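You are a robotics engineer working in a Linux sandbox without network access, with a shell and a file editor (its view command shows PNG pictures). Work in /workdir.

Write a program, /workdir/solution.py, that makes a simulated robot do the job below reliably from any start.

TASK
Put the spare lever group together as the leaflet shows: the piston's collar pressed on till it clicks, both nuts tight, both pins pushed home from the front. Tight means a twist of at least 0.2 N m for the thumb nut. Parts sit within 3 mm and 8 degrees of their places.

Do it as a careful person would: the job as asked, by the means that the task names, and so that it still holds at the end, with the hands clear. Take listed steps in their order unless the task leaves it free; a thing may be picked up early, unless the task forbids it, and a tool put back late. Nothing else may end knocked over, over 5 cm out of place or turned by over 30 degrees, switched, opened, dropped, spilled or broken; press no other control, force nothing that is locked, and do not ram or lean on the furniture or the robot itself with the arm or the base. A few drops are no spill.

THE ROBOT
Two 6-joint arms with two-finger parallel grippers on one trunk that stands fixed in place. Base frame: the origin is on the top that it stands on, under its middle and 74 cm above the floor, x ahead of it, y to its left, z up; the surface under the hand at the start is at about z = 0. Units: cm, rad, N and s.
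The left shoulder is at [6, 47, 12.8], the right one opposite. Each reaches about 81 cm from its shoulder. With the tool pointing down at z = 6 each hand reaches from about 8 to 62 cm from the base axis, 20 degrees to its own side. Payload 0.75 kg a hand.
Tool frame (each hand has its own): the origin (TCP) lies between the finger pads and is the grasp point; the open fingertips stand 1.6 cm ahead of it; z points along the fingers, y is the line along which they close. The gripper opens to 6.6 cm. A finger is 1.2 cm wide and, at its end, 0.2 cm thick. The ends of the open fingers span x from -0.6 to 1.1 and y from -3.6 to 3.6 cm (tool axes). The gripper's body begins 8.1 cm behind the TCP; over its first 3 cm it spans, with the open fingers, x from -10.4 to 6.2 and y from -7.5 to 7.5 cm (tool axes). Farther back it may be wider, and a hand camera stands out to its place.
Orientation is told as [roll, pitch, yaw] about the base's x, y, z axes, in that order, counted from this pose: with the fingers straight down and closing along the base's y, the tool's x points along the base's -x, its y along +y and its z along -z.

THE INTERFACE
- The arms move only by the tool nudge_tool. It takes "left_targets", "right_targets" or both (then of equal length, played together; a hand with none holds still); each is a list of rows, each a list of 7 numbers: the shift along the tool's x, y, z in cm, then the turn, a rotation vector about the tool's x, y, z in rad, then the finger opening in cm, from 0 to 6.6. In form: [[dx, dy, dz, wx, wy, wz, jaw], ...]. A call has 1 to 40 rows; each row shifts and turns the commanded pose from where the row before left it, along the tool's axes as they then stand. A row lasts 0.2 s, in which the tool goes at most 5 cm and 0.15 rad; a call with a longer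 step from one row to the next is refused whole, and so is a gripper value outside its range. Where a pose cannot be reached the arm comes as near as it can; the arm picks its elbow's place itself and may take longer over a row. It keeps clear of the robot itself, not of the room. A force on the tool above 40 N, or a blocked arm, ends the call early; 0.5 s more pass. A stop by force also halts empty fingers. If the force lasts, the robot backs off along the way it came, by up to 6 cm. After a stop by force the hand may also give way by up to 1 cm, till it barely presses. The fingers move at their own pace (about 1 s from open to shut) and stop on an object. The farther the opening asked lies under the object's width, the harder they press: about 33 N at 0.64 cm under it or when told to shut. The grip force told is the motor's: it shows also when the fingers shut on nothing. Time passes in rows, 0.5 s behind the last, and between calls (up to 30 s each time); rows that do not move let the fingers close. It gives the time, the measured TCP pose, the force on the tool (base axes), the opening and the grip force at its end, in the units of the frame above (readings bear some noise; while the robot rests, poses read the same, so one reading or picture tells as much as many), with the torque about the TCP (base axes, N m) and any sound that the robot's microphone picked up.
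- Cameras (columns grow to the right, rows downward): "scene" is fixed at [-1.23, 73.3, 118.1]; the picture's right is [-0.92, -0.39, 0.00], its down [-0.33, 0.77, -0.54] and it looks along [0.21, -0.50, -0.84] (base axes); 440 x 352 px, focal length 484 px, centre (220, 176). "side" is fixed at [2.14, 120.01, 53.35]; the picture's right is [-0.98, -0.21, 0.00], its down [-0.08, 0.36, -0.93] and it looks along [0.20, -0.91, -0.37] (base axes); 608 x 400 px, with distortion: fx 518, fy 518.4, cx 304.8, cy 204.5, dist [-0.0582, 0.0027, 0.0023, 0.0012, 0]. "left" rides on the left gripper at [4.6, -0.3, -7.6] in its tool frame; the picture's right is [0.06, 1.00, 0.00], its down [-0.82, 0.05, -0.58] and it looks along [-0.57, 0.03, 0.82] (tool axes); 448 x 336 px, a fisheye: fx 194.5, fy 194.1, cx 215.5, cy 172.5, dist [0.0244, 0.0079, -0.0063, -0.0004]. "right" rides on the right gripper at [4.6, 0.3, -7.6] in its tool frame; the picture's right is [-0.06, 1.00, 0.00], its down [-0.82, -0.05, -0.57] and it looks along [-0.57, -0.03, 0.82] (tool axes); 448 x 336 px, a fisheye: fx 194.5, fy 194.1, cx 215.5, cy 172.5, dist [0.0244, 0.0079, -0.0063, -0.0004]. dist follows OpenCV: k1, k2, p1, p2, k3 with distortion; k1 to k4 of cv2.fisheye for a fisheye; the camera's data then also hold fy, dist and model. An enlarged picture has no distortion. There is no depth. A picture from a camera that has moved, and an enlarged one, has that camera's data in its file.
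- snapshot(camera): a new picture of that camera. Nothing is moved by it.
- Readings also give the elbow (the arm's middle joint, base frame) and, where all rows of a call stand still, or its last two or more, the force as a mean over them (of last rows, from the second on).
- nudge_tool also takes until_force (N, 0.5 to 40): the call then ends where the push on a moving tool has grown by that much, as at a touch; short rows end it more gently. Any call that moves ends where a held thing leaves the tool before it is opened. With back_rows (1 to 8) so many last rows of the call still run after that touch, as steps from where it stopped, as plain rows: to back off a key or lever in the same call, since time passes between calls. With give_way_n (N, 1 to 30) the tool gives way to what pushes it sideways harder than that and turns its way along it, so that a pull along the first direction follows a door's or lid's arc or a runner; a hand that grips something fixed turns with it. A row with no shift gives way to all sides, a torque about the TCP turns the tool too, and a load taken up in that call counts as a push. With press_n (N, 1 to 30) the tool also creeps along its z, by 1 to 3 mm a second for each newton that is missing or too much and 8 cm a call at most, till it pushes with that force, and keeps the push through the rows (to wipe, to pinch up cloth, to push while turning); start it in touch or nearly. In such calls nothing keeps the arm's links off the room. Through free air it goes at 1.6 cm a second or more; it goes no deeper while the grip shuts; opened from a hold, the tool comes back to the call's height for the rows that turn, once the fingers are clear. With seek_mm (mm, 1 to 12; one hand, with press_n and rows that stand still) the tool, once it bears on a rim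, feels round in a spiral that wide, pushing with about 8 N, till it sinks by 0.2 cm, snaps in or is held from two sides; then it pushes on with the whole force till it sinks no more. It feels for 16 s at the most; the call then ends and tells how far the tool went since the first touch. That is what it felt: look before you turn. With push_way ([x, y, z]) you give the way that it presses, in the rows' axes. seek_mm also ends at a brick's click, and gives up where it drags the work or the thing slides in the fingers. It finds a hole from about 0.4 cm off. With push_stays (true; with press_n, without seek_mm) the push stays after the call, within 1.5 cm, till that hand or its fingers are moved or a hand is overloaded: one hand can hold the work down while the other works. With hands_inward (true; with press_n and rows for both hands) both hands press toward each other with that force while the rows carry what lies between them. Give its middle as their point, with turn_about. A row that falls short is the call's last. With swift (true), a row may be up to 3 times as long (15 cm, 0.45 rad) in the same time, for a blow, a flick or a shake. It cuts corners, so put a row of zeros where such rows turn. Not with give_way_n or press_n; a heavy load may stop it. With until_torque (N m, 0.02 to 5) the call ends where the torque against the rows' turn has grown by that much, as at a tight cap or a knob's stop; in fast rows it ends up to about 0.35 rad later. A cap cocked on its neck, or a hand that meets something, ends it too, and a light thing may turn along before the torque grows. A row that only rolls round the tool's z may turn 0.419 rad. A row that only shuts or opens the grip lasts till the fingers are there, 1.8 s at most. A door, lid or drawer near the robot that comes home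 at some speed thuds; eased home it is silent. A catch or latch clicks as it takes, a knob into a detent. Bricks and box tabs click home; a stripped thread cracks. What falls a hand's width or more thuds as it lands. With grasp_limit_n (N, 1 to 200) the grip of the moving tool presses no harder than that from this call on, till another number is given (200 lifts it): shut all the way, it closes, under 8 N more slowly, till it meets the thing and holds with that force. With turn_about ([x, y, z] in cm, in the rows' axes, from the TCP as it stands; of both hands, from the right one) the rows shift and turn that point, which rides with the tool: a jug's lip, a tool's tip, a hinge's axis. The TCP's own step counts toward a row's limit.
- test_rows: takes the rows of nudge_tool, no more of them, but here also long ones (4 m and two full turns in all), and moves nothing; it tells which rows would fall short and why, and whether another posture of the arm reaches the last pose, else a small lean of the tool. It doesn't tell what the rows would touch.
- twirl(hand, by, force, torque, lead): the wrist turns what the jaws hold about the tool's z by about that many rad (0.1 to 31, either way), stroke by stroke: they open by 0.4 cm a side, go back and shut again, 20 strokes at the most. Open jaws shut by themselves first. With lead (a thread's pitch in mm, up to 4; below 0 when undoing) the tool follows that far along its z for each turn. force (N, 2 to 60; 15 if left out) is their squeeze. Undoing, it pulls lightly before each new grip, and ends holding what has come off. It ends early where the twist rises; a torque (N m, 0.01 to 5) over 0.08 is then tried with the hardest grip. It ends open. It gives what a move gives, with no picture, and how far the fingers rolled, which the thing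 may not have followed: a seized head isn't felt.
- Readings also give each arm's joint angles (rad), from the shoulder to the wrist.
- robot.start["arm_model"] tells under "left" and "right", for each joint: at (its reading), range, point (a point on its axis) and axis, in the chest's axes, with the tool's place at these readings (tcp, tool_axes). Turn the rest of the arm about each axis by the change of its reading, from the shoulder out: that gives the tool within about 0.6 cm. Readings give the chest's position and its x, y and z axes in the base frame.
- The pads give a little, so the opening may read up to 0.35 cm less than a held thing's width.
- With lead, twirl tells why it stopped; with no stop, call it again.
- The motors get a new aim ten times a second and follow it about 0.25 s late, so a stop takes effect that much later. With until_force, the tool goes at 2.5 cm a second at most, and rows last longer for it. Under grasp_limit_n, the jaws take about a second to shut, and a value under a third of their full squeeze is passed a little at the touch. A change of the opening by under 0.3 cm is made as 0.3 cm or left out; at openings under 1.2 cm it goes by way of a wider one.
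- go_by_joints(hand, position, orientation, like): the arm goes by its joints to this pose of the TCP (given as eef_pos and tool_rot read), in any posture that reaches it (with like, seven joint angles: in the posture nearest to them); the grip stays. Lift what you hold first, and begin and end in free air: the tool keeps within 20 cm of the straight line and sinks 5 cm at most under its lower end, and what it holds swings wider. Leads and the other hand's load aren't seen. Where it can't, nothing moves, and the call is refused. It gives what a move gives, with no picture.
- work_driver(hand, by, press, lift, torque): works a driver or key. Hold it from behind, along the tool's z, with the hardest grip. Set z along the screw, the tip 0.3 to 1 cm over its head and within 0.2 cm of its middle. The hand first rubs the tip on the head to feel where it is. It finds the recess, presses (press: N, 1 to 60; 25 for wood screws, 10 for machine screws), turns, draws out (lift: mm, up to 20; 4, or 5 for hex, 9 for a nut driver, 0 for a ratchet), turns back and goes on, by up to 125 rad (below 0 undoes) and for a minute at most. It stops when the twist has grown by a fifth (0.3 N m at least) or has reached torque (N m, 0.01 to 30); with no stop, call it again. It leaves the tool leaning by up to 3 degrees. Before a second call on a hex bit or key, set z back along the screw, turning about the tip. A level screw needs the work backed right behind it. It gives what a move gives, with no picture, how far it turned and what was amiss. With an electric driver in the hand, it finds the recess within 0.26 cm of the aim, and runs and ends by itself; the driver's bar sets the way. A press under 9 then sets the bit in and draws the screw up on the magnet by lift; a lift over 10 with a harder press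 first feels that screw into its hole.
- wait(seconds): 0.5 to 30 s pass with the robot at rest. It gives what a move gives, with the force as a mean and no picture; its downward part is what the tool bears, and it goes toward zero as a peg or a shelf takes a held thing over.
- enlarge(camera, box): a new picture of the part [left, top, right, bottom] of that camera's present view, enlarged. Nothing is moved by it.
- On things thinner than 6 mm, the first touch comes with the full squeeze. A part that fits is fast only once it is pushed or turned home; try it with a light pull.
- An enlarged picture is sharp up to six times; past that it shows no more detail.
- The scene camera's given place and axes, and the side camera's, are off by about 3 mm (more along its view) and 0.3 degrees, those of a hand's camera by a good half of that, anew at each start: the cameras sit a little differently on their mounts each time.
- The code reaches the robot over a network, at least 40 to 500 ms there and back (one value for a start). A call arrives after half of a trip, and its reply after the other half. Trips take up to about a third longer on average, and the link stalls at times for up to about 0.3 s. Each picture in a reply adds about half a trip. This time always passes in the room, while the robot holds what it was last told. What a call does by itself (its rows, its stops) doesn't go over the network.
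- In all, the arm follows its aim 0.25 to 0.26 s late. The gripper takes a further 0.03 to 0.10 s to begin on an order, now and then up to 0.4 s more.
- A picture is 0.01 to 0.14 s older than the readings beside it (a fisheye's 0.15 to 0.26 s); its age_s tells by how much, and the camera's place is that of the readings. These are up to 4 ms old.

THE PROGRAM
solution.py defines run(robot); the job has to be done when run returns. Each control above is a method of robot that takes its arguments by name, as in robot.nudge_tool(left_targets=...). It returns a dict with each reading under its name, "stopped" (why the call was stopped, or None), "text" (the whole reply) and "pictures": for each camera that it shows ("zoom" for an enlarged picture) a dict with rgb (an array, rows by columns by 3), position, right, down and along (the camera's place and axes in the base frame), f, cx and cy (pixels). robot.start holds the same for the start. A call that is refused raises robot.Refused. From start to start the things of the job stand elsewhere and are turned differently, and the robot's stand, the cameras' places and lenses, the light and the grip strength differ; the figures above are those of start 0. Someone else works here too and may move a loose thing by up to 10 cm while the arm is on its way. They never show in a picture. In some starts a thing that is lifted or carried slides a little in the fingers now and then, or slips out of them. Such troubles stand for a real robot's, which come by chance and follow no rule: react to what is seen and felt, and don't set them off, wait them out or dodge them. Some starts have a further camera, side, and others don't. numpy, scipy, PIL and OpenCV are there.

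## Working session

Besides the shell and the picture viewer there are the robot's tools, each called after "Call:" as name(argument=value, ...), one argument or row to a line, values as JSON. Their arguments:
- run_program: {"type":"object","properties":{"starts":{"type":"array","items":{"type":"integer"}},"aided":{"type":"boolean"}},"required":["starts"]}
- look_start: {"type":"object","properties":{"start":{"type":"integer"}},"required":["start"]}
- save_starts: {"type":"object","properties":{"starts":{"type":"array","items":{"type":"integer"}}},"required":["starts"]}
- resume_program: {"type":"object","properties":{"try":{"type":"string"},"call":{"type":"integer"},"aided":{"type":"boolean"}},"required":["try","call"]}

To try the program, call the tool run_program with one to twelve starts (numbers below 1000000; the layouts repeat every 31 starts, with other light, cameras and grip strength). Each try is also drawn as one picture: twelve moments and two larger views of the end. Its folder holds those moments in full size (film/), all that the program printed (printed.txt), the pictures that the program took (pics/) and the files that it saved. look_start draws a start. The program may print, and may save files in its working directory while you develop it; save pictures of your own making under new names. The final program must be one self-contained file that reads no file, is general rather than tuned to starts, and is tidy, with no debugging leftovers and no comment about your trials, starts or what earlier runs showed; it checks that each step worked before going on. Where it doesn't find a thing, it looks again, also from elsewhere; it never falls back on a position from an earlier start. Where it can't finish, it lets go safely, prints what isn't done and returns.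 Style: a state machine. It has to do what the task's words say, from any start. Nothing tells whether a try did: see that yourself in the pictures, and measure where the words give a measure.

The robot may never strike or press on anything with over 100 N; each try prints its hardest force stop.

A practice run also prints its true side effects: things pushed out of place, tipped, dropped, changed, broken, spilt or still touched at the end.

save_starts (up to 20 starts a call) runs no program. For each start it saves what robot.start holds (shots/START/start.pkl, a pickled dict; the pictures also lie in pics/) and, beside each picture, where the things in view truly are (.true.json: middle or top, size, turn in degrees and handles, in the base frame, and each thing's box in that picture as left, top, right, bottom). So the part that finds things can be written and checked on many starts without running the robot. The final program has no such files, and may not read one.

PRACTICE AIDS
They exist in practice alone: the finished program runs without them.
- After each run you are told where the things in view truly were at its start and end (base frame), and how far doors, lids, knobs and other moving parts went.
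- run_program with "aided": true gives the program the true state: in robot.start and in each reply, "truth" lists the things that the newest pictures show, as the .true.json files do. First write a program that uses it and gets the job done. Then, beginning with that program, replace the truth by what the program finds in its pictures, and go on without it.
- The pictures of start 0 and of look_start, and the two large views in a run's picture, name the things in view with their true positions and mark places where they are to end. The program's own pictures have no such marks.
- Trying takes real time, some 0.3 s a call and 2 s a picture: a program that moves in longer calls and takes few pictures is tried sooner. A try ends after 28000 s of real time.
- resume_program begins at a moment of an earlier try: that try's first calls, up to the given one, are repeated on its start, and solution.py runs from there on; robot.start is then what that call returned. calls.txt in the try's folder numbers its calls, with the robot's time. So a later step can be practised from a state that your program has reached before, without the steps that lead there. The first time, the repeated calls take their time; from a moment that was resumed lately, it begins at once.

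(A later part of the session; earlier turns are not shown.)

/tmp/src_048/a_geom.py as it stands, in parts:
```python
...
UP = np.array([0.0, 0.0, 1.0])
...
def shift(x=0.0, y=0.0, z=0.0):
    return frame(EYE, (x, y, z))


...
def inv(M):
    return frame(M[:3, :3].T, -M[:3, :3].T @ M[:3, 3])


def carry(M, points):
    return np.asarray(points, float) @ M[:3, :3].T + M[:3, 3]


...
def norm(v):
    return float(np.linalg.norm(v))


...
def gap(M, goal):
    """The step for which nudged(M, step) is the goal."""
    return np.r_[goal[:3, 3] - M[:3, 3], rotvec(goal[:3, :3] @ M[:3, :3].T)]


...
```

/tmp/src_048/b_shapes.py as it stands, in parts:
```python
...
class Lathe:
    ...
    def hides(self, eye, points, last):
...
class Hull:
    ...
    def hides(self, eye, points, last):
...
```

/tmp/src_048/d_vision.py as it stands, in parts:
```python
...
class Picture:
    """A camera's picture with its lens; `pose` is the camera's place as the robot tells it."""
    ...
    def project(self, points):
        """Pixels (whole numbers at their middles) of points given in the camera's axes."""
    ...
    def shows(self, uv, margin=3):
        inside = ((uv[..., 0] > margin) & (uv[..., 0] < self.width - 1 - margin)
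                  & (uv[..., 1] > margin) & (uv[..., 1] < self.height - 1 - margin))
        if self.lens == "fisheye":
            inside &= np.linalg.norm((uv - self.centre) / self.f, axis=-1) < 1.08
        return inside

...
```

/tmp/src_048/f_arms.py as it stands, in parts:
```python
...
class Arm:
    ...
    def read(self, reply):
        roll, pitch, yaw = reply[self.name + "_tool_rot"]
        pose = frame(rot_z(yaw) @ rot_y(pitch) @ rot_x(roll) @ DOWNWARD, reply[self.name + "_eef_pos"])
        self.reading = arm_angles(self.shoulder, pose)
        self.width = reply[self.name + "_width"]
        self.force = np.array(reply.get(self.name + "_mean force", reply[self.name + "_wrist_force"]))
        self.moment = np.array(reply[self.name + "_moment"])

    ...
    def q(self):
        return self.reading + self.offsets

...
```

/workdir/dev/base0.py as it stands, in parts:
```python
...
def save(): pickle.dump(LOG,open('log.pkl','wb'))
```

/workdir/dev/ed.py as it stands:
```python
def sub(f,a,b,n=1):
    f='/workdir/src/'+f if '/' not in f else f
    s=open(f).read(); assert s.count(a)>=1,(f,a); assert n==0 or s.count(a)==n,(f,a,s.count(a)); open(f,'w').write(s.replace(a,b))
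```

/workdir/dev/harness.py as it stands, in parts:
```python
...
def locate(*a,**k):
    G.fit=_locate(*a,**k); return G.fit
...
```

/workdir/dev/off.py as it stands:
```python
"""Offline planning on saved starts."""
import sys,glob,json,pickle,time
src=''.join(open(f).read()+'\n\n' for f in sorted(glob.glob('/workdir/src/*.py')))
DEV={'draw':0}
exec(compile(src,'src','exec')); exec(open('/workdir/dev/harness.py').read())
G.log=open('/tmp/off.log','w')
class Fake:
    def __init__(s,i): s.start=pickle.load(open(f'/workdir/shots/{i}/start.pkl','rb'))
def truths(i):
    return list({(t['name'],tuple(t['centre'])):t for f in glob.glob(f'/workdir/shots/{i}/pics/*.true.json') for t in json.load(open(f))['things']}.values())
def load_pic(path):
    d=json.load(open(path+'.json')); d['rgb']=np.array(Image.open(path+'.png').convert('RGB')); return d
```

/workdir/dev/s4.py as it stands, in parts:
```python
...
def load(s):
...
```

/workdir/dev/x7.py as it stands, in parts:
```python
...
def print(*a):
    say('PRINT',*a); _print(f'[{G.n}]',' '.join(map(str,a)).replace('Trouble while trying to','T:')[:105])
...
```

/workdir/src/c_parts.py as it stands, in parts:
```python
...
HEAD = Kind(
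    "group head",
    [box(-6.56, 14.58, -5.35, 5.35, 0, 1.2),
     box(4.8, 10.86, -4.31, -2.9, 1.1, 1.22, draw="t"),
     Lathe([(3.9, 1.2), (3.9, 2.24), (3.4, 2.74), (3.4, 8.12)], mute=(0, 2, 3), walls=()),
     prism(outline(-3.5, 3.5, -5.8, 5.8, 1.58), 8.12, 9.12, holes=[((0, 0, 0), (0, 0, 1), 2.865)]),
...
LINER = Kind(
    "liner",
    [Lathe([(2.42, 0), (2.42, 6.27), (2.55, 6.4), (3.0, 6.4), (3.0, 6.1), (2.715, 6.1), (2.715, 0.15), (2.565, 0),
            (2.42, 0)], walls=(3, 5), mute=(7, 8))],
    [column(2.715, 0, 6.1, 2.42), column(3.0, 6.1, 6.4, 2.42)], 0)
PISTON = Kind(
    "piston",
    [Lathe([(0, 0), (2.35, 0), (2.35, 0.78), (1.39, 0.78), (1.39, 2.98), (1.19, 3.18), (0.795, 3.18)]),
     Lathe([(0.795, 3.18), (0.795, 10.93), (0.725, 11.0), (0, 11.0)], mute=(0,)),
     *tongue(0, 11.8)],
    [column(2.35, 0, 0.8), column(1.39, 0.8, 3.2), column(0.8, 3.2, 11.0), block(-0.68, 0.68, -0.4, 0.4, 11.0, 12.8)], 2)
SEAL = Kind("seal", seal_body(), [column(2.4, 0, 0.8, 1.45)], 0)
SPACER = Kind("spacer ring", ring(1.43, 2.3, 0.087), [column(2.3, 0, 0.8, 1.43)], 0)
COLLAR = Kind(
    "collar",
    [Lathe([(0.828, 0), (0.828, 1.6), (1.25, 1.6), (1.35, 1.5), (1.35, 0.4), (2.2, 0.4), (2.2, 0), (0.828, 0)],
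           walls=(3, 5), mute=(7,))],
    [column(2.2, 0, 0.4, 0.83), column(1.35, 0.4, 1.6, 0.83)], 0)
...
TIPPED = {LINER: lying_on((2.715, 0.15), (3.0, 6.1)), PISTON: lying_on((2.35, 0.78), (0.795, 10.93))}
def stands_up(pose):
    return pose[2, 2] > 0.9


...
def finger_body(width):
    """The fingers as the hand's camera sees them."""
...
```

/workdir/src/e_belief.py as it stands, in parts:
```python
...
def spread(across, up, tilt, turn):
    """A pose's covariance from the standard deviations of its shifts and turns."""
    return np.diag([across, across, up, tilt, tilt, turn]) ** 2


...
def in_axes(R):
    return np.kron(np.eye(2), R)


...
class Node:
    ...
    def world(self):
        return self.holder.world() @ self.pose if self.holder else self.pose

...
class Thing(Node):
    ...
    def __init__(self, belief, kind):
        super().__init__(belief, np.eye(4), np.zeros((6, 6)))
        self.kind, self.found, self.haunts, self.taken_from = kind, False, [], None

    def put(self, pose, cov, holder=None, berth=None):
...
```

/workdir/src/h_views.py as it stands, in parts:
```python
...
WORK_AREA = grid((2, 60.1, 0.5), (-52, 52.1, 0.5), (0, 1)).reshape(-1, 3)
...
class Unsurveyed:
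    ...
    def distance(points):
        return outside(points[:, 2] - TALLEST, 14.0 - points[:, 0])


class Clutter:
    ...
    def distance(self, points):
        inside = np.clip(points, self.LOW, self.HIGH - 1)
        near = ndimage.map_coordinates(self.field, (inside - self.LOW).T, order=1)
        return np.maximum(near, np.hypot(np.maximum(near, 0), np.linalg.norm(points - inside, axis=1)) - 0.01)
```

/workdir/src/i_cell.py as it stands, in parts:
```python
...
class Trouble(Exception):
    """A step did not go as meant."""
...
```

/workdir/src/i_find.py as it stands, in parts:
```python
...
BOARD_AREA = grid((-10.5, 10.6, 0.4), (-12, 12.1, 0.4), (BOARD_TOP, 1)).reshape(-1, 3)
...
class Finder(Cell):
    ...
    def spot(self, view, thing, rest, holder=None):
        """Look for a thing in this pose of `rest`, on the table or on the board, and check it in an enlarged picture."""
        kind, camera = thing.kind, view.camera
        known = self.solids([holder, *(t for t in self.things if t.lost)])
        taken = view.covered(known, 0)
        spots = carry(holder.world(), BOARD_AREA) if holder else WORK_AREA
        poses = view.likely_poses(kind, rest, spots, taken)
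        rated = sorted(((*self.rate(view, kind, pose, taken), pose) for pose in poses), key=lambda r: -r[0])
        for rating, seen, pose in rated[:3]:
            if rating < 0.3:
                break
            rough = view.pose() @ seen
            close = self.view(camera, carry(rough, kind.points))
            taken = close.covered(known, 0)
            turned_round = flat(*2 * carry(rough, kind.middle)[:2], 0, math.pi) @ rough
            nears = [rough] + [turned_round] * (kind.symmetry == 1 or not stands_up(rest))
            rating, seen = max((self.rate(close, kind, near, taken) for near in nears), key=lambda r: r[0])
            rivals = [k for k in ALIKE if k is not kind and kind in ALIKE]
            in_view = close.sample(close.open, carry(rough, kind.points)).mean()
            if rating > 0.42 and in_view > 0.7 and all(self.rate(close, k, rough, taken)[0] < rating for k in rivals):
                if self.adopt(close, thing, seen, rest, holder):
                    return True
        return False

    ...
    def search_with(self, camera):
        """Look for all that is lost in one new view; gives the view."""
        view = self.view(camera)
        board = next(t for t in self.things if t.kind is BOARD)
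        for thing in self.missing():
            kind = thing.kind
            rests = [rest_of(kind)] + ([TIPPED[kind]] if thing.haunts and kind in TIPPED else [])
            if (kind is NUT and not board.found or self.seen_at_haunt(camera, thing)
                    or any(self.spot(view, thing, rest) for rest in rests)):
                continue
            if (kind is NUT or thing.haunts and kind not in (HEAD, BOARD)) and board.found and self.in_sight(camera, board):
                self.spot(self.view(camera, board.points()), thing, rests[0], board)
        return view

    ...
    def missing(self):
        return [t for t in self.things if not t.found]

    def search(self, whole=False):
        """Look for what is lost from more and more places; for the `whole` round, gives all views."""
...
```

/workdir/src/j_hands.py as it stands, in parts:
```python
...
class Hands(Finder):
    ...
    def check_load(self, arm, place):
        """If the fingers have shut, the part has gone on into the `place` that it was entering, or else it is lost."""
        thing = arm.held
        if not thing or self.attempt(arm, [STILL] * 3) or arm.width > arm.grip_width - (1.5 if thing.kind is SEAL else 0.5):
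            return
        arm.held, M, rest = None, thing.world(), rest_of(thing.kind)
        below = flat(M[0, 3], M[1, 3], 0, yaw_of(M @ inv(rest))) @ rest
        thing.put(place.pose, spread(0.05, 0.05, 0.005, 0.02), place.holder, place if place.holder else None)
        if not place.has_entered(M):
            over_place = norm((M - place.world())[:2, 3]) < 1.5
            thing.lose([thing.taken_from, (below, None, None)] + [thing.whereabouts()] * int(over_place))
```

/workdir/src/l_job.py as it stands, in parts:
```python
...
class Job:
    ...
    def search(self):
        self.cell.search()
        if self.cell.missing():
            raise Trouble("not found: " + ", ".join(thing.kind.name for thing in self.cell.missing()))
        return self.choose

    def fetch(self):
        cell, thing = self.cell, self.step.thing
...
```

```bash
cd /workdir; cat > /tmp/e.py <<'E'
exec(open('dev/ed.py').read())
sub('i_find.py','''        spots = carry(holder.world(), BOARD_AREA) if holder else WORK_AREA
''','''        spots = carry(holder.world(), BOARD_AREA) if holder else WORK_AREA
        if not stands_up(rest):
            spots = spots[self.clutter.distance(spots + 2 * UP) > 1.0]
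''')
sub('i_find.py','''[TIPPED[kind]] if thing.haunts and kind in TIPPED else []''','''[TIPPED[kind]] if thing.may_have_fallen and kind in TIPPED else []''')
sub('e_belief.py','''        self.kind, self.found, self.haunts, self.taken_from = kind, False, [], None
''','''        self.kind, self.found, self.haunts, self.taken_from, self.may_have_fallen = kind, False, [], None, False
''')
sub('j_hands.py','''            over_place = norm((M - place.world())[:2, 3]) < 1.5
''','''            over_place, thing.may_have_fallen = norm((M - place.world())[:2, 3]) < 1.5, True
''')
sub('l_job.py','''        self.cell.search()
        if self.cell.missing():
            raise Trouble("not found: " + ", ".join(thing.kind.name for thing in self.cell.missing()))
''','''        self.cell.search()
        for thing in self.cell.missing():
            thing.may_have_fallen = True
        if self.cell.missing():
            raise Trouble("not found: " + ", ".join(thing.kind.name for thing in self.cell.missing()))
''')
E
python3 /tmp/e.py; cat src/k_fit.py
```

```text
# ---------------------------------------------------------------- pressing, screwing and pinning

NUT_SEAT_Z, NUT_GRIP_Z, NUT_JAW = 10.6, 11.4, 3.25
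NUT_SINK = 0.125 / (2 * math.pi)  # cm for each rad
PIN_HOME = 0.09
PULL, TRAILS_X = 4.5, 7.0  # how far the group head is pulled, and the point of it that trails behind the post
TIGHT_TWIST, FULL_TWIST, ROLL_FRICTION = 0.2, 0.34, 0.04  # N m


def roll_rows(angle, most):
    count = int(math.ceil(abs(angle) / most))
    return [[0.0] * 5 + [angle / count]] * count


class Strokes:
    """How an arm stands on a nut at the start of each stroke, and how far it can roll from there."""

    def __init__(self, nut, arm, q, span):
        self.nut, self.arm, self.span = nut, arm, span
        self.axes = nut.holder.world()[:3, :3].T @ arm.pose_at(q)[:3, :3]

    def tool(self, height=0.0):
        x, y, z = self.nut.pose[:3, 3]
        ends = np.array([x, y, max(NUT_GRIP_Z, z + 0.45) + height])
        return self.nut.holder.world() @ frame(self.axes, ends - self.axes @ ON_ROLL_AXIS)


class Fitter(Hands):
    """The skills that make the parts fast."""

    def __init__(self, robot):
        super().__init__(robot)
        self.stands_tried = []

    def stand_over(self, thing, grips, height, jaw, near, seat=None):
        """Bring the best-placed empty hand over a seated part; gives the arm, and its pose at a height over the grip."""
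        seat, options = seat or thing.berth, []
        out = seat.way()
        for arm, (index, grip) in itertools.product(self.arms, enumerate(grips)):
            room = self.room(arm, near, alone=True)
            stand = best_stand(arm, seat.world(), thing.kind, grip, out * height, grip.width + 0.1, room, False)
            if stand:
                options.append((stand.cost + grip.cost + self.stands_tried.count((thing, arm, index)), arm, index, stand))
        if not options:
            raise Trouble(f"no way for a hand to the {thing.kind.name}")
        _, arm, index, stand = min(options, key=lambda o: o[0])
        self.stands_tried.append((thing, arm, index))

        def tool(above):
            return seat.world(above) @ stand.turn @ grips[index].pose

        self.set_jaw(arm, jaw, rows=3)
        self.approach(arm, stand.way[-1])
        self.sight(arm, seat.holder)
        way = way_out(arm, tool(height - 0.1), out * 0.1, arm.width, self.room(arm, near, alone=True)) or stand.way
        self.drive(arm, way[:0:-1], 1.0)
        self.settle(arm, tool(height), way=-out, tolerance=0.2, slack=0.4, tries=3)
        arm.lane = out
        return arm, tool

    def draw_closer(self, head):
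        """Pull the group head a few centimetres toward a shoulder, by the foot of its post."""
        grips = [pinch((POST_X, 0, 4.5), 3.2, lean, depth=0.5) for lean in (-50, -60, -70)]
        arm, tool = self.stand_over(head, grips, 3.0, 3.2, [], Place(head, np.eye(4), 3.0, axis=-EYE[0]))
        post, tail = carry(head.pose, [(POST_X, 0, 0), (TRAILS_X, 0, 0)])
        way = unit((arm.shoulder - post) * (1, 1, 0))

        def pulled(distance):
            return flat(*(post + way * distance)[:2], 0, math.atan2(*(tail - post - way * distance)[1::-1])) @ shift(-POST_X)

        raised = carry(pulled(PULL), HEAD.points) + UP
        if self.room(arm, [head], alone=True).distance(raised).min() < 0.9 or self.ease(arm, tool(0.0), 0.9) > 0.4:
            raise Trouble("no room to pull the group head closer")
        self.play(arm, arm.rows_to_rest())
        self.set_jaw(arm, 0.0, grasp_limit_n=200)
        gone = 0.0
        for _ in range(12):
            if gone < PULL - 0.3 and norm(arm.force) < 30:
                gone += self.shove(arm, way, 0.6) or 0.0
        self.play(arm, arm.rows_to_rest())
        self.set_jaw(arm, 3.2, rows=3)
        head.put(pulled(gone), spread(0.5, 0.02, 0.003, 0.08))
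        self.withdraw(arm, [head])
        self.sight(arm, head)

    def push_down(self, arm, most, limit):
        """Aim up to `most` cm below what the hand meets, till a snap is heard or the force is `limit`, then ease off.

        Gives the tool's pose at its lowest.
        """
        self.snapped, beyond, sunk = False, 0.0, 0.0
        while beyond < most and sunk < 3.0 and norm(arm.force) < limit and not self.snapped:
            step = 0.4 if 0.5 < beyond and norm(arm.force) < limit - 10 else 0.25
            went = self.shove(arm, -UP, step)
            if went is None:
                return arm.world()
            beyond, sunk = max(0.0, beyond + step - went), sunk + went
        deepest = arm.world()
        self.shove(arm, UP, beyond)
        return deepest

    def press_collar(self, collar, piston):
        """Press on the collar's boss with the fingertips on both sides of the rod, till it clicks."""
        pokes = [poke(1.6, 1.8, lean, (lean / 16) ** 2) for lean in range(-30, 31, 5)]
        arm, tool = self.stand_over(collar, pokes, 2.8, 2.6, [collar])
        self.set_jaw(arm, 1.85, rows=4)
        self.look(arm, [piston.holder, piston])
        self.settle(arm, tool(2.6))
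        self.ease(arm, tool(0.5), 0.7)
        self.push_down(arm, 4.5, 37.0)
        clicked = self.snapped
        self.ease(arm, tool(3.0), 1.5)
        self.set_jaw(arm, 2.6, rows=3)
        self.withdraw(arm, [collar])
        if not clicked:
            raise Trouble("the collar has not clicked")

    def press_cover(self, cover, piston):
        """Press the cover down on both sides of the rod; tells how far above its seat it is felt to lie."""
        pokes = [poke(1.0, 5.4, lean, (lean / 16) ** 2) for lean in range(-40, 41, 8)]
        arm, tool = self.stand_over(cover, pokes, 3.0, 5.4, [cover])
        self.look(arm, [cover.holder, piston])
        self.ease(arm, tool(0.0), 0.7)
        height = carry(self.push_down(arm, 1.0, 30.0), PINCH)[2] - carry(tool(0.0), PINCH)[2]
        self.withdraw(arm, [cover, piston])
        return arm, height

    def square_piston(self, piston):
        """Pinch the flat end of the rod, which turns it into line with the post's."""
        grips = [pinch((0, 0, 11.45), 2.4, lean, cost=(lean / 30) ** 2) for lean in (0, 10, -10, 20, -20, 30, -30, -40)]
        arm, tool = self.stand_over(piston, grips, 2.2, 2.4, [piston])
        self.look(arm, [piston.holder, piston])
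        self.settle(arm, tool(2.0), tolerance=0.1)
        self.ease(arm, tool(0.0), 1.0)
        self.settle(arm, tool(0.0), tolerance=0.1, tries=3)
        self.play(arm, arm.rows_to_rest())
        self.set_jaw(arm, 0.0, grasp_limit_n=12.0)
        width = arm.width
        self.set_jaw(arm, 2.4, rows=3, grasp_limit_n=200)
        piston.put(piston.berth.pose, spread(0.04, 0.05, 0.004, 0.02), piston.holder, piston.berth)
        self.withdraw(arm, [piston])
        if not 0.3 < width < 1.0:
            raise Trouble(f"the end of the piston rod is felt {width:.2f} cm wide")

    def gauge_pin(self, arm, pin):
        """How far the head of a pin that is in its holes is seen to stand off the lever."""
        self.belief.loosen(pin, np.diag([0.03, 0.25, 0.06, 0.07, 0.01, 0.07]) ** 2)
        if not self.look(arm, [pin.holder, pin], carry(pin.world(), CUBE * 2.5))[1]:
            self.sight(arm, pin)
        return float((pin.pose - pin.berth.pose)[:3, 3] @ FRONT)

    def push_pin(self, pin):
        """Push a pin on with the shut fingertips, slowly, till its head is seen to lie on the lever."""
        pokes = [poke(1.6, 2.4, lean, cost, HEAD_UP) for lean, cost in PIN_LEANS]
        arm, tool = self.stand_over(pin, pokes, 1.6, 2.4, [pin])
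        out = self.gauge_pin(arm, pin)
        for beyond in (0.05, 0.15, 0.25):
            if out < PIN_HOME:
                break
            self.set_jaw(arm, 0.0, rows=3)
            self.settle(arm, tool(out + 0.6), way=-arm.lane, tolerance=0.12, tries=3)
            self.ease(arm, tool(-beyond), 0.35)
            self.ease(arm, tool(0.6), 0.3)
            self.ease(arm, tool(1.6), 1.0)
            self.set_jaw(arm, 2.4, rows=3)
            out = self.gauge_pin(arm, pin)
        self.withdraw(arm, [pin])
        if out > 2 * PIN_HOME:
            raise Trouble(f"the pin stands {out:.2f} cm out")

    def turning_stand(self, arm, nut):
        """The arm's posture at the start of a stroke on a nut, and the roll that there is room for; or None."""
        spot = carry(nut.holder.world(), (*nut.pose[:2, 3], NUT_GRIP_Z))
        room = self.room(arm, [nut], alone=True)
        tool = frame(rot_z(math.atan2(*(spot - arm.shoulder)[1::-1])) @ DOWNWARD, spot + UP * PINCH[2])
        q = leaned_into_reach(arm, shift(z=1.8) @ tool, spot + UP * 1.8, 0.0)
        q = None if q is None else arm.reach(shift(z=-1.8) @ arm.pose_at(q))
        if q is None:
            return None
        rolls = np.arange(-2.7, 2.71, 0.05)
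        free = [elbow_room(arm, np.r_[q[:5], roll], NUT_JAW, room) > 0.3 for roll in rolls]
        runs = [list(run) for fine, run in itertools.groupby(range(len(rolls)), free.__getitem__) if fine]
        if not runs:
            return None
        run = max(runs, key=lambda r: len(r) - 3 * abs(rolls[r].mean()))
        return np.r_[q[:5], rolls[run[0]]], min(rolls[run[-1]] - rolls[run[0]], 2.0)

    def start_nut(self, arm, place, turn):
        """Press the held nut onto its stud till it is seen to sit on the thread."""
        nut, head = arm.held, place.holder

        def tool(distance):
            return place.world(distance) @ turn @ inv(nut.pose)

        for _ in range(5):
            self.look_at_load(arm, [head])
            self.settle(arm, tool(0.7), nut.pose[:3, 3], tolerance=0.06)
            self.ease(arm, tool(0.0), 0.8, nut.pose[:3, 3])
            for _ in range(2):
                self.shove(arm, -UP, 0.4)
            self.play(arm, arm.rows_to_rest())
            self.belief.loosen(nut, slip(nut.pose, 0.1, 0.04))
            self.look_at_load(arm, [head])
            off = gap(place.world(), nut.world())[:3]
            if norm(off[:2]) < 0.2 and off[2] < 0.17:
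                return
            self.step(arm, tool(0.9), nut.pose[:3, 3], UP, 0.1, 0.4, True)
        raise Trouble("the thumb nut does not start on its stud")

    def grasp_nut(self, nut):
        """Put the open fingers round a nut on its stud, at the start of a stroke."""
        stands = [(arm, *stand) for arm in self.arms for stand in [self.turning_stand(arm, nut)] if stand]
        if not stands:
            raise Trouble("no room to turn the thumb nut")
        strokes = Strokes(nut, *max(stands, key=lambda s: s[2] + 4 * tilt_of(s[0].pose_at(s[1]))))
        arm = strokes.arm
        way = way_out(arm, strokes.tool(), UP * 1.8, NUT_JAW, self.room(arm, [nut], alone=True))
        if way is None:
            raise Trouble("no way for a hand to the thumb nut")
        self.set_jaw(arm, NUT_JAW, rows=2)
        self.approach(arm, way[-1])
        self.watch_nut(strokes)
        self.settle(arm, strokes.tool(1.8), ON_ROLL_AXIS, tolerance=0.12, slack=0.4)
        if self.ease(arm, strokes.tool(), 0.9, ON_ROLL_AXIS) > 0.4:
            raise Trouble("the fingers met something beside the thumb nut")
        return strokes

    def watch_nut(self, strokes):
        nut = strokes.nut
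        self.belief.loosen(nut.holder, spread(0.1, 0, 0, 0.01))
        self.belief.loosen(nut, spread(0, 0.15, 0, 0))
        for thing, fit in zip((nut.holder, nut), self.look(strokes.arm, [nut.holder, nut])):
            if fit is None:
                self.sight(strokes.arm, thing)

    def centre_on_nut(self, strokes):
        for tolerance, slack in ((0.14, 0.25), (0.25, 0.35)):
            self.settle(strokes.arm, strokes.tool(), ON_ROLL_AXIS, tolerance=tolerance, slack=slack, tries=3)

    def run_down(self, strokes):
        """Turn a nut with a light grip, which cannot drag the head, till it is about to meet the cover."""
        arm, nut, span = strokes.arm, strokes.nut, strokes.span
        shut = [row + [0.0] for row in [STILL, *roll_rows(span, 0.4), STILL]]
        stalls = 0
        while nut.pose[2, 3] > NUT_SEAT_Z + 0.13 and stalls < 3:
            before = nut.pose[2, 3]
            count = int(np.clip((before - NUT_SEAT_Z - 0.08) / NUT_SINK / span, 1, 7 / span))
            for _ in range(count):
                self.centre_on_nut(strokes)
                self.play(arm, arm.rows_to_rest() + shut + [STILL] * 2 + roll_rows(-span, 0.4) + [STILL],
                          grasp_limit_n=6.0 + 5 * stalls)
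            self.watch_nut(strokes)
            stalls += before - nut.pose[2, 3] < 0.3 * count * span * NUT_SINK

    def tighten(self, strokes):
        """Turn a nut with the hardest grip till it bears, then pull it up; gives the twist that it took."""
        arm = strokes.arm
        bending = 0.25 * norm(strokes.axes[:2, 2])  # a leaning hand spends this much of its twist on the stud

        def grip():
            self.centre_on_nut(strokes)
            self.play(arm, arm.rows_to_rest() + [STILL + [0.0]], grasp_limit_n=200)
            arm.jaw = 0.0
            return arm.q[5]

        def release(roll):
            arm.aim[5] = arm.reading[5]
            self.set_jaw(arm, NUT_JAW, rows=3)
            self.drive(arm, [np.r_[arm.q[:5], roll]], 2.0)

        for _ in range(int(20 / strokes.span)):
            roll = grip()
            bears = self.attempt(arm, roll_rows(strokes.span, 0.06), until_torque=0.18) and arm.width > 2.0
            release(roll)
            if bears:
                roll, twists = grip(), [0.0]
                while len(twists) < 7 and sum(twists[-2:]) / 2 < FULL_TWIST:
                    self.play(arm, roll_rows(0.1, 0.05) + [STILL] * 2)
                    twists.append(-float(arm.moment @ arm.world()[:3, 2]) - bending)
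                release(roll)
                twist = max(np.convolve(twists, (0.5, 0.5), "valid")) - ROLL_FRICTION
                if twist > TIGHT_TWIST:
                    return twist
            self.watch_nut(strokes)
        raise Trouble("the thumb nut does not come tight")
```

```bash
cd /workdir; ls runs/054_start62/ring_*; cat > /tmp/t.py <<'E'
exec(open('/workdir/dev/off.py').read())
tiles=[]
for P in ['runs/054_start62','runs/054_start65','runs/054_start70','runs/054_start86']:
    for f in sorted(glob.glob(P+'/ring_*.pkl'),key=lambda f:int(f.split('_')[-1][:-4])):
        rgb,*rest=pickle.load(open(f,'rb'))
        tiles.append(cv2.resize(rgb,(380,int(380*rgb.shape[0]/rgb.shape[1])),interpolation=cv2.INTER_AREA))
H=max(t.shape[0] for t in tiles); tiles=[np.pad(t,((0,H-t.shape[0]),(0,0),(0,0))) for t in tiles]
Image.fromarray(np.vstack([np.hstack(tiles[i:i+4]) for i in range(0,16,4)])).save('/tmp/m.png')
E
python3 /tmp/t.py
```

```text
runs/054_start62/ring_199.pkl
runs/054_start62/ring_238.pkl
runs/054_start62/ring_273.pkl
runs/054_start62/ring_307.pkl
```

View /tmp/m.png

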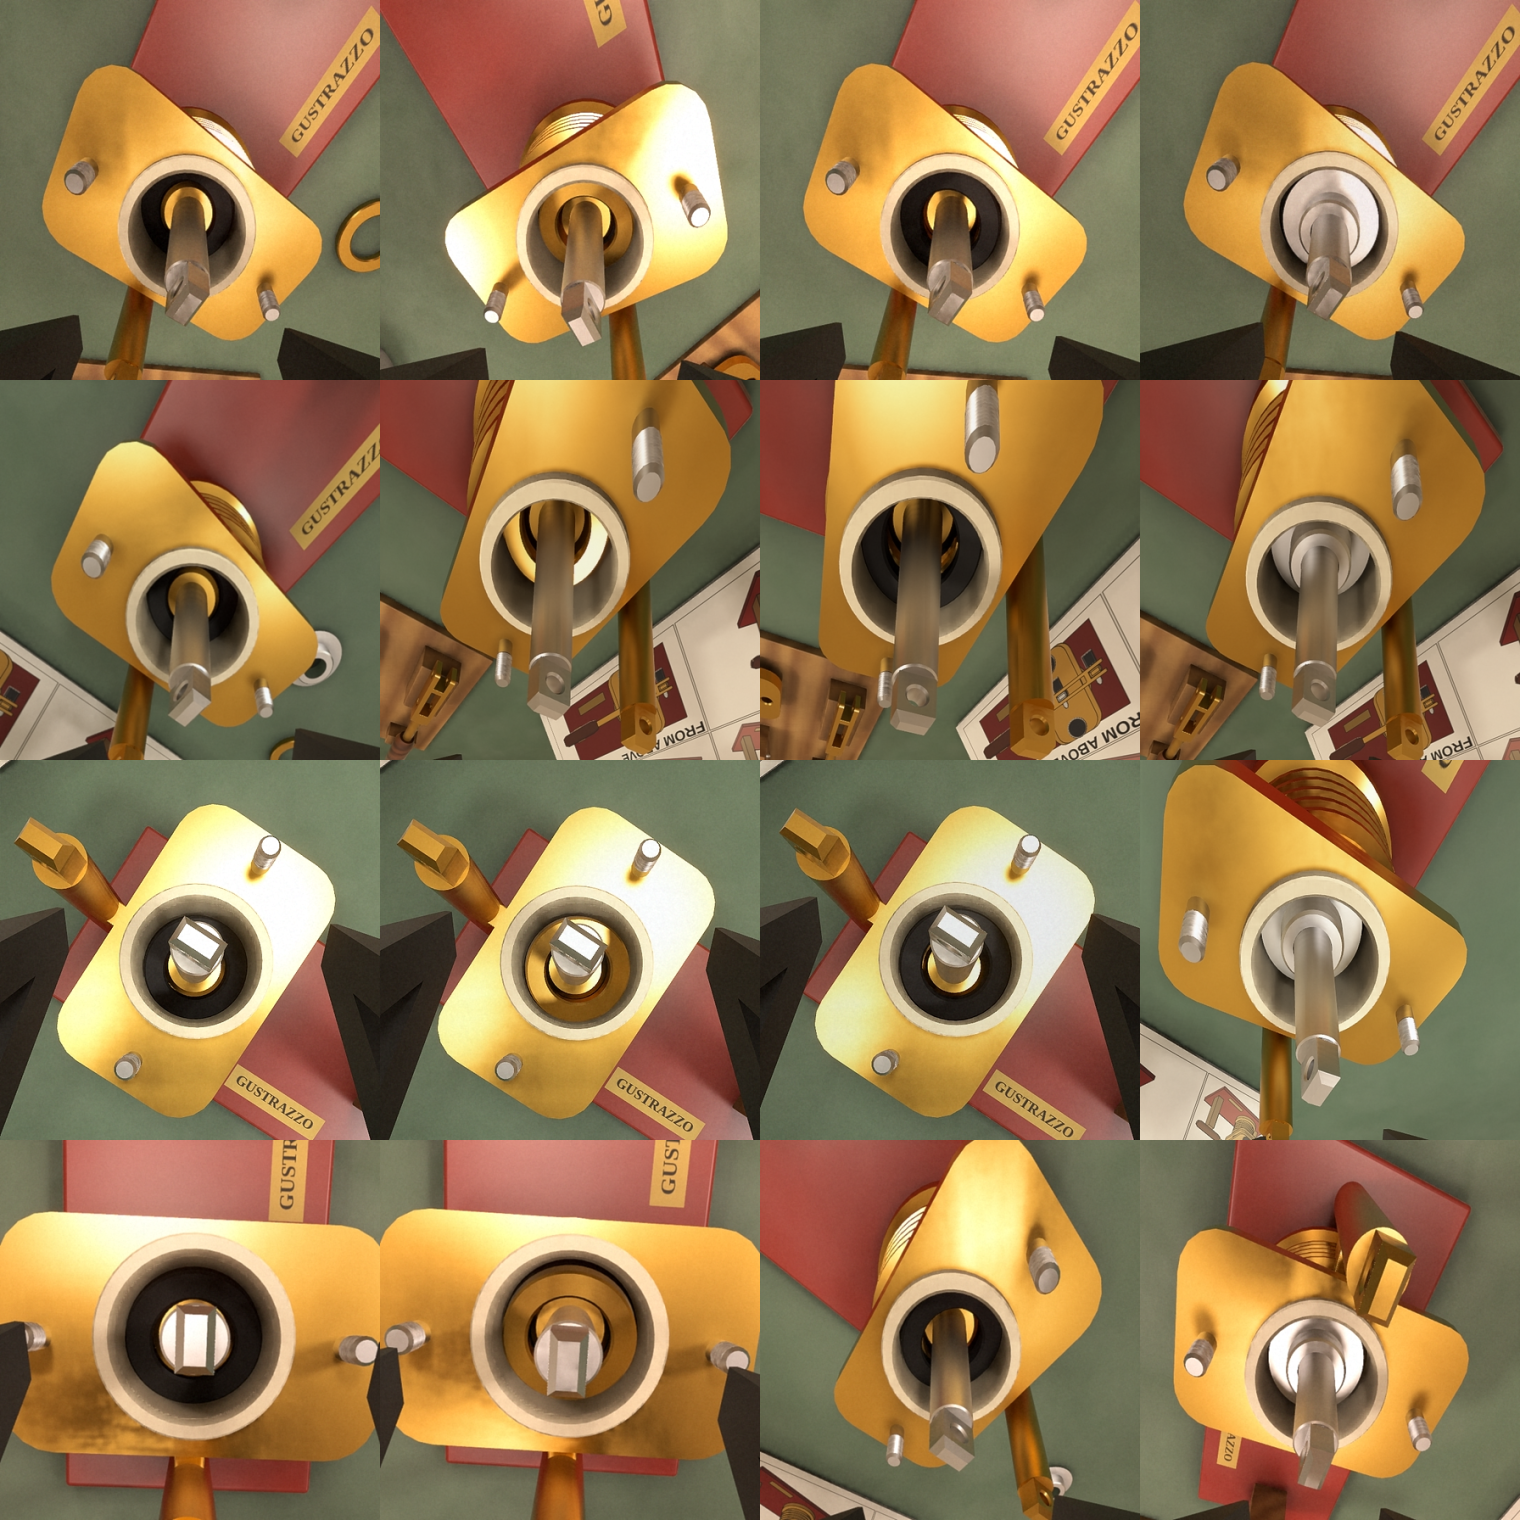

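```bash
cd /workdir; cat src/b_shapes.py | sed -n 1,152p | grep -n "def \|^class " ; cat > /tmp/t.py <<'E'
exec(open('/workdir/dev/off.py').read())
def pic_of(rgb,f,c,lens,dist):
    return Picture(dict(rgb=rgb,f=f[0],fy=f[1],cx=c[0],cy=c[1],model=lens,dist=dist,right=(1,0,0),down=(0,1,0),along=(0,0,1),position=(0,0,0)))
seq=[(SEAL,3.8),(SPACER,4.6),(SEAL,5.4),(COLLAR,6.2)]
for P in sorted(glob.glob('runs/054_start*')):
    fs=sorted(glob.glob(P+'/ring_*.pkl'),key=lambda f:int(f.split('_')[-1][:-4]))
    for i,f in enumerate(fs):
        rgb,fo,c,lens,dist,H,name,pose,tool,w=pickle.load(open(f,'rb')); pic=pic_of(rgb,fo,c,lens,dist)
        fit=locate(pic,HEAD.body,H,spread(.1,.1,.005,.005),[(H@shift(z=3.2),LINER.body),(H@shift(z=3),PISTON.body),(tool,finger_body(w))]); 
        d=gap(H,fit.pose); H=fit.pose
        bl=[(H,HEAD.body),(H@shift(z=3.2),LINER.body),(H@shift(z=3),PISTON.body),(tool,finger_body(w))]
        kind,z=seq[i]; top=z+(0.4 if kind is COLLAR else 0.8)
        eye=inv(H)[:3,3]
        def shade(r,zz):
            pts=np.array([(r*math.cos(a),r*math.sin(a),zz) for a in np.arange(0,6.28,0.1)])
            hid=np.zeros(len(pts),bool)
            for M,b in bl:
                T=inv(M)@H
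                for s in b: hid|=s.hides(carry(T,eye),carry(T,pts),0.98)
            uv=pic.project(carry(H,pts[~hid])); uv=uv[pic.shows(uv)].round().astype(int)
            return rgb[uv[:,1],uv[:,0]].astype(float)
        a=shade(1.85,top+0.02); lip=shade(2.78,9.62)
        ax=in_axes(H[:3,:3]); cov=ax@spread(0.06,0.3,0.02,0.01)@ax.T
        fits=[locate(pic,kind.body,H@shift(z=z+dz),cov,bl) for dz in (0,1.5,3,4.5)]
        print(P[-2:],kind.name[:6].ljust(6),f'head {fit.score:.2f} {norm(d[:3]):.2f} n {len(a):2d} ratio',np.round(np.percentile(a[:,0]/np.median(lip[:,0]),[10,50,90]),2) if len(a) else '', 'lip',np.round(np.percentile(lip[:,0],[5,50]),0),' '.join(f'{q.score:.2f}@{(inv(H)@q.pose)[2,3]-z:+.2f}' if q else '-' for q in fits))
E
python3 /tmp/t.py
```

```text
3:class Lathe:
10:    def __init__(self, profile, at=np.eye(4), mute=(), walls=None):
15:    def edges(self, eye, step):
38:    def hides(self, eye, points, last):
62:class Hull:
68:    def __init__(self, corners, lines=(), holes=(), at=np.eye(4)):
74:    def edges(self, eye, step):
80:    def hides(self, eye, points, last):
93:    def distance(self, points):
97:def line_samples(a, b, step):
103:def outline(x0, x1, y0, y1, r=0.0, n=4):
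112:def loop(corners):
116:def prism(shape, z0, z1, at=np.eye(4), holes=(), top=None, draw="bts"):
126:def box(x0, x1, y0, y1, z0, z1, **more):
130:def bore(radius, chamfer, z0, z1, at=np.eye(4)):
136:def visible_edges(body, eye, step, blockers=()):
62 seal   head 0.81 0.06 n 34 ratio [0.06 0.12 0.2 ] lip [190. 225.] 0.51@+0.88 0.52@+1.22 0.52@+1.45 0.45@+5.81
62 spacer head 0.87 0.18 n 29 ratio [0.4  0.57 0.7 ] lip [249. 254.] 0.46@+1.38 0.47@+1.56 0.46@+1.80 0.34@+5.17
62 seal   head 0.80 0.08 n 43 ratio [0.06 0.14 0.24] lip [218. 249.] 0.50@+1.16 0.50@+1.31 0.41@+1.85 0.46@+4.28
62 collar head 0.82 0.01 n 51 ratio [0.84 0.99 1.1 ] lip [181. 221.] 0.86@+1.47 0.86@+1.52 0.86@+1.57 0.36@+4.45
65 seal   head 0.77 0.05 n 23 ratio [0.04 0.06 0.13] lip [169. 218.] 0.42@+1.07 0.44@+1.47 0.47@+1.59 0.43@+5.73
65 spacer head 0.69 0.07 n 16 ratio [0.08 0.2  1.09] lip [184. 221.] 0.18@+0.40 0.57@+1.73 0.57@+1.79 0.26@+4.87
65 seal   head 0.66 0.02 n 22 ratio [0.07 0.19 0.49] lip [180. 223.] 0.19@+0.51 0.58@+1.78 0.57@+1.83 0.34@+4.10
65 collar head 0.72 0.01 n 24 ratio [0.59 0.75 0.82] lip [182. 216.] 0.81@+0.14 0.81@+0.20 0.16@+2.83 0.12@+3.68
66 seal   head 0.78 0.08 n 50 ratio [0.06 0.13 0.18] lip [183. 216.] 0.55@+1.00 0.55@+1.23 0.46@+1.81 0.31@+4.86
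70 seal   head 0.84 0.08 n 47 ratio [0.09 0.14 0.21] lip [231. 253.] 0.59@+1.59 0.59@+1.70 0.58@+1.79 0.39@+5.24
70 spacer head 0.83 0.09 n 50 ratio [0.48 0.52 0.98] lip [220. 242.] 0.57@+1.91 0.57@+2.06 0.57@+2.16 0.38@+5.21
70 seal   head 0.82 0.06 n 47 ratio [0.13 0.17 0.21] lip [208. 227.] 0.60@+1.57 0.58@+1.74 0.58@+1.82 0.40@+3.28
70 collar head 0.78 0.03 n 28 ratio [0.68 0.85 0.95] lip [223. 238.] 0.83@+0.09 0.84@+0.15 0.14@+3.50 0.12@+3.67
74 seal   head 0.76 0.06 n 34 ratio [0.08 0.12 0.17] lip [170. 228.] 0.53@+1.18 0.52@+1.34 0.51@+1.40 0.40@+5.86
74 spacer head 0.72 0.10 n 41 ratio [0.39 0.6  1.02] lip [210. 236.] 0.50@+1.19 0.53@+1.32 0.51@+1.45 0.46@+5.67
74 seal   head 0.77 0.05 n 45 ratio [0.09 0.13 0.2 ] lip [192. 252.] 0.59@+1.11 0.58@+1.19 0.58@+1.25 0.41@+4.29
74 collar head 0.70 0.05 n 51 ratio [0.75 0.96 1.07] lip [184. 238.] 0.82@+0.14 0.80@+0.21 0.32@+2.55 0.29@+4.53
79 seal   head 0.77 0.08 n 49 ratio [0.03 0.09 0.12] lip [201. 212.] 0.59@-0.04 0.59@+0.04 0.38@+2.38 0.41@+5.59
79 spacer head 0.78 0.10 n 48 ratio [0.37 0.52 0.73] lip [186. 229.] 0.61@+0.39 0.60@+0.57 0.40@+2.49 0.38@+5.28
79 seal   head 0.74 0.04 n 49 ratio [0.05 0.1  0.13] lip [198. 239.] 0.62@+0.02 0.61@+0.13 0.40@+3.92 0.48@+4.56
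79 collar head 0.82 0.04 n 44 ratio [0.51 0.74 1.13] lip [195. 219.] 0.82@+0.10 0.82@+0.17 0.32@+1.90 0.13@+4.40
86 seal   head 0.80 0.12 n 63 ratio [0.09 0.12 0.16] lip [207. 242.] 0.48@+1.17 0.47@+1.19 0.48@+1.24 0.26@+4.74
86 spacer head 0.80 0.08 n 48 ratio [0.5  0.59 0.72] lip [216. 251.] 0.65@+1.56 0.64@+1.58 0.52@+1.64 0.35@+4.75
86 seal   head 0.78 0.06 n 30 ratio [0.09 0.14 0.15] lip [220. 232.] 0.30@+0.85 0.37@+1.59 0.35@+2.47 0.44@+4.13
86 collar head 0.77 0.06 n 38 ratio [0.69 1.06 1.06] lip [203. 240.] 0.81@+0.13 0.79@+0.20 0.27@+2.23 0.27@+4.51
88 seal   head 0.77 0.14 n 50 ratio [0.04 0.08 0.15] lip [170. 189.] 0.40@+1.06 0.42@+1.11 0.26@+2.62 0.27@+4.72
88 spacer head 0.72 0.10 n 50 ratio [0.74 1.09 1.18] lip [170. 208.] 0.49@+1.40 0.48@+1.57 0.55@+1.88 0.48@+5.78
88 seal   head 0.71 0.08 n 51 ratio [0.13 0.17 0.19] lip [168. 207.] 0.56@+1.44 0.55@+1.59 0.56@+1.65 0.47@+4.35
88 collar head 0.72 0.04 n 51 ratio [0.6  0.77 1.22] lip [157. 192.] 0.86@+0.12 0.84@+0.20 0.33@+2.06 0.29@+4.51
89 seal   head 0.78 0.04 n 26 ratio [0.07 0.1  0.13] lip [167. 225.] 0.44@+1.27 0.46@+1.50 0.33@+2.08 0.44@+5.77
89 spacer head 0.77 0.04 n 30 ratio [0.42 0.55 0.72] lip [166. 234.] 0.56@+1.06 0.54@+1.17 0.46@+1.84 0.37@+5.26
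89 seal   head 0.77 0.06 n 34 ratio [0.08 0.13 0.15] lip [181. 251.] 0.60@+1.00 0.60@+1.10 0.25@+3.10 0.45@+4.23
89 collar head 0.79 0.02 n 40 ratio [0.54 0.77 1.09] lip [170. 235.] 0.81@-0.04 0.82@+0.05 0.34@+1.43 0.14@+4.39
```

```bash
cd /workdir; cat > /tmp/t.py <<'E'
import pickle,glob
for P in sorted(glob.glob('runs/054_start*')):
    ns=sorted(int(f.split('_')[-1][:-4]) for f in glob.glob(P+'/ring_*.pkl'))
    C=pickle.load(open(P+'/calls.pkl','rb'))
    out=[]
    for n,name,k,r in C:
        if n in ns:
            T=r.get('truth') or []
            T=T['things'] if isinstance(T,dict) else T
            out.append(' '.join(f"{t['name'][:6]}:{t['centre'][2]:.1f}" for t in T if any(w in t['name'] for w in('seal','spacer','collar')) and t['centre'][2]>2))
    print(P[-2:],' | '.join(out))
E
python3 /tmp/t.py; sed -n 1,60p dev/harness.py
```

```text
62 piston:5.9 | piston:5.8 spacer:6.6 | piston:7.4 piston:5.8 spacer:6.6 | piston:7.3 piston:5.6 spacer:6.4 piston:8.6
65 piston:5.9 | piston:5.9 spacer:6.7 | piston:7.5 piston:5.9 spacer:6.7 | piston:5.8 piston:4.2 spacer:5.0 piston:7.2
66 piston:5.7
70 piston:6.0 | piston:6.0 spacer:6.8 | piston:7.6 piston:6.0 spacer:6.8 | piston:5.8 piston:4.2 spacer:5.0 piston:7.2
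74 piston:5.7 | piston:5.5 spacer:6.3 | piston:5.5 piston:7.1 spacer:6.3 | piston:4.2 piston:5.8 spacer:5.0 piston:7.2
79 piston:4.2 | piston:4.2 spacer:5.0 | piston:4.2 piston:5.8 spacer:5.0 | piston:4.2 piston:5.8 spacer:5.0 piston:7.2
82 
86 piston:5.9 | piston:5.8 spacer:6.6 | piston:5.8 piston:7.4 spacer:6.6 | piston:4.2 piston:5.8 spacer:5.0 piston:7.2
88 piston:5.8 | piston:5.7 spacer:6.5 | piston:7.4 piston:5.7 spacer:6.5 | piston:5.8 piston:4.2 spacer:5.0 piston:7.2
89 piston:5.9 | piston:5.6 spacer:6.4 | piston:5.6 piston:7.2 spacer:6.4 | piston:4.2 piston:5.8 spacer:5.0 piston:7.0
import pickle, time, os, sys, traceback, functools, builtins
from PIL import Image
np.set_printoptions(suppress=True,linewidth=200,precision=2)
class G: n=0; log=None; truth={}; t=0; depth=0; cpu=0; pics=0; t0=time.time(); last=None; calls=[]
def say(*a):
    if G.log is None: G.log=open('log.txt','w')
    builtins.print(f'{G.n:4d} {G.t:6.1f}',' '*G.depth,*a,file=G.log,flush=True)
NAMES={'spare group head':HEAD,'parts board':BOARD,'cylinder liner':LINER,'piston':PISTON,'piston seal':SEAL,'spacer ring':SPACER,'piston collar':COLLAR,'cylinder cover':COVER,'thumb nut':NUT,'hand lever':LEVER,'cross pin':PIN}
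CENTRE={HEAD:(4,0,7.9),BOARD:(0,0,2.41),LINER:(0,0,3.2),PISTON:(0,0,6.4),SEAL:(0,0,.4),SPACER:(0,0,.4),COLLAR:(0,0,.8),COVER:(0,0,.5),NUT:(0,0,.8),LEVER:(5.42,0,0),PIN:(0,0,.45)}
def all_truths(robot):
    import glob,json
    T=truth_list(robot.start); c=[t['centre'] for t in T if t['name']=='spare group head']
    for i in range(31):
        S=list({(t['name'],tuple(t['centre'])):t for f in glob.glob(f'/workdir/shots/{i}/pics/*.true.json') for t in json.load(open(f))['things']}.values())
        if c and any(t['centre']==c[0] for t in S): return S
    return T
def truth_list(r):
    t=r.get('truth')
    if isinstance(t,dict): t=t.get('things',[])
    return t or []
def true_pose(t):
    k=NAMES[t['name']]; M=flat(*t['centre'],math.radians(t['yaw']))
    if k is PIN: M=M@ALONG_Y
    return M@shift(*-np.array(CENTRE[k]))
def versus(thing):
    c=carry(thing.world(),CENTRE[thing.kind]); ts=[t for t in truth_list(G.last or {}) if NAMES.get(t['name']) is thing.kind]
    if not ts: return ''
    t=min(ts,key=lambda t:norm(c-t['centre']))
    return f"err {c-t['centre']} tilt {math.degrees(tilt_of(thing.world())):.1f}/{t['tilt']} yaw {math.degrees(yaw_of(thing.world())):.1f}/{t['yaw']}"
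class Tap:
    def __init__(s,robot): s.r=robot; s.start=robot.start; s.Refused=robot.Refused
    def __getattr__(s,name):
        f=getattr(s.r,name)
        def call(**k):
            r=f(**k); G.n+=1; G.t=r.get('t',G.t)
            if truth_list(r): G.last=r
            G.calls.append((G.n,name,k,{a:b for a,b in r.items() if a not in('pictures','text')}))
            if name in('enlarge','snapshot'): return r
            h=k.get('hand') or ('left' if 'left_targets' in k else 'right')
            rows=k.get(h+'_targets',[]); o={a:b for a,b in k.items() if 'targets' not in a}
            extra=[l for l in r['text'].splitlines() if not l.startswith(('t:','left','right','chest','truth'))]
            if h+'_eef_pos' in r: say('.',name[:5],h[0],len(rows),o or '','pos',np.array(r[h+'_eef_pos']),'F',np.array(r[h+'_wrist_force']),'M',np.array(r[h+'_moment']),'w',r[h+'_width'],r[h+'_finger_force'],str(extra)[:400] if extra else '',[(t['centre'][2],t['tilt']) for t in truth_list(r) if t['name'] in DEV.get('watch',())] or '')
            else: say('.',name,r['text'][:400])
            if name not in ('nudge_tool','wait'): say('   ',{a:b for a,b in r.items() if not a.startswith(('left','right','chest','truth','text','pictures'))})
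            return r
        return call
    def __reduce__(s): return (str,('robot',))
def draw(pic,body,pose,blockers,im=None,col=(0,255,255)):
    im=pic.rgb.copy() if im is None else im
    p,t=edge_samples(pic,body,pose,blockers,5,1500)
    if len(p):
        uv,n,_=project_edges(pic,pose,p,t); sure=match_edges(pic,uv,n,1.0)[2]
        for (u,v),k in zip(uv,sure): cv2.circle(im,(int(round(u*16)),int(round(v*16))),10,col if k>0.4 else (255,0,255),-1,cv2.LINE_AA,4)
    return im
def short(a):
    if isinstance(a,(Arm,Camera,Kind)): return a.name
    if isinstance(a,View): return a.camera.name
    if isinstance(a,Thing): return a.kind.name
    if isinstance(a,(float,np.floating)): return f'{a:.2f}'
    if isinstance(a,(int,str,bool)): return str(a)
```

```bash
cd /workdir; grep -ah "PRINT" runs/0[3-5]*/log.txt | grep -a "arm " | sed 's/.*: the/the/' | sed 's/[0-9.]\+/N/g' | cut -c1-100 | sort | uniq -c | sort -rn | head; cat > /tmp/t.py <<'E'
import pickle,glob,numpy as np,math
def TL(r):
    T=r.get('truth') or []
    return T['things'] if isinstance(T,dict) else T
for P in sorted(glob.glob('runs/0[2-5]*_start*')):
    try: C=pickle.load(open(P+'/calls.pkl','rb'))
    except Exception: continue
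    log=open(P+'/log.txt',errors='ignore').read()
    if 'DROPPED' in log: continue
    head=None
    for i,(n,name,k,r) in enumerate(C):
        for t in TL(r):
            if t['name']=='spare group head': head=t
        s=r.get('stopped') or ''
        if s and ('le' in s and ('held' in s or 'slip' in s or 'left the' in s)) and head:
            h='left' if 'left_targets' in k else 'right'; p=np.array(r[h+'_eef_pos'])
            a=math.radians(head['yaw']); bore=np.array(head['centre'][:2])-4.01*np.array([math.cos(a),math.sin(a)])
            st=[l for l in log.splitlines() if 'STATE' in l and int(l.split()[0])<n]
            print(P[5:],n,st[-1].split('STATE')[1].split('| real')[0] if st else '',p.round(0),f'to bore {np.linalg.norm(p[:2]-bore):.0f}')
E
python3 /tmp/t.py
```

```text
     16 the held thing left the tool; the commanded pose is now the measured one
     11 the force on the tool passed its limit at N N (the readings are from after the stop); the commanded 
      7 the arm was blocked; the commanded pose is now the measured one
      4 the arm was blocked (upper arm on something outside); the commanded pose is now the measured one
      2 the right arm fell short
      2 the arm was blocked (hand on something outside); the commanded pose is now the measured one
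      1 the left arm fell short
      1  N  N  PRINT the right arm fell short
      1  N  N  PRINT the left arm fell short
022_start0 191  [35. 25.  6.] to bore 24
027_start0 360  [31.  1. 14.] to bore 4
031_start0 373  [30.  1. 14.] to bore 3
034_start0 490  [21.  2. 13.] to bore 6
043_start12 214  fit | put the spacer ring on  [24. 10. 17.] to bore 14
045_start13 280  fit | put the second seal on  [36. 27. 21.] to bore 26
045_start3 98  fetch | put the liner in  [38. 19. 10.] to bore 27
046_start12 378  fit | put the cover on  [25. -3. 21.] to bore 19
046_start13 715  fasten | tighten a thumb nut  [46. -3. 14.] to bore 5
047_start10 294  fit | put the collar on  [35. 21. 21.] to bore 13
047_start5 243  fit | put the spacer ring on  [26. 30. 22.] to bore 39
047_start7 275  fit | put the spacer ring on  [24. 10. 12.] to bore 23
048_start11 156  fit | put the piston in  [37. 10. 19.] to bore 0
048_start11 178  fit | put the first seal on  [37. 10. 20.] to bore 0
048_start16 186  fetch | put the first seal on  [23. 15.  5.] to bore 14
048_start21 395  fetch | put the cover on  [15. -8. 10.] to bore 20
049_start13 150  fit | put the liner in  [17.  6. 23.] to bore 27
049_start15 211  fit | put the spacer ring on  [31. 16. 16.] to bore 14
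049_start21 343  fit | put the cover on  [ 34. -16.  20.] to bore 29
049_start25 704  fasten | tighten a thumb nut  [48. -5. 14.] to bore 4
049_start25 780  fasten | tighten a thumb nut  [48. -6. 14.] to bore 5
054_start66 208  fit | put the spacer ring on  [34. 12. 22.] to bore 3
054_start88 642  fasten | tighten a thumb nut  [36.  7. 14.] to bore 5
```

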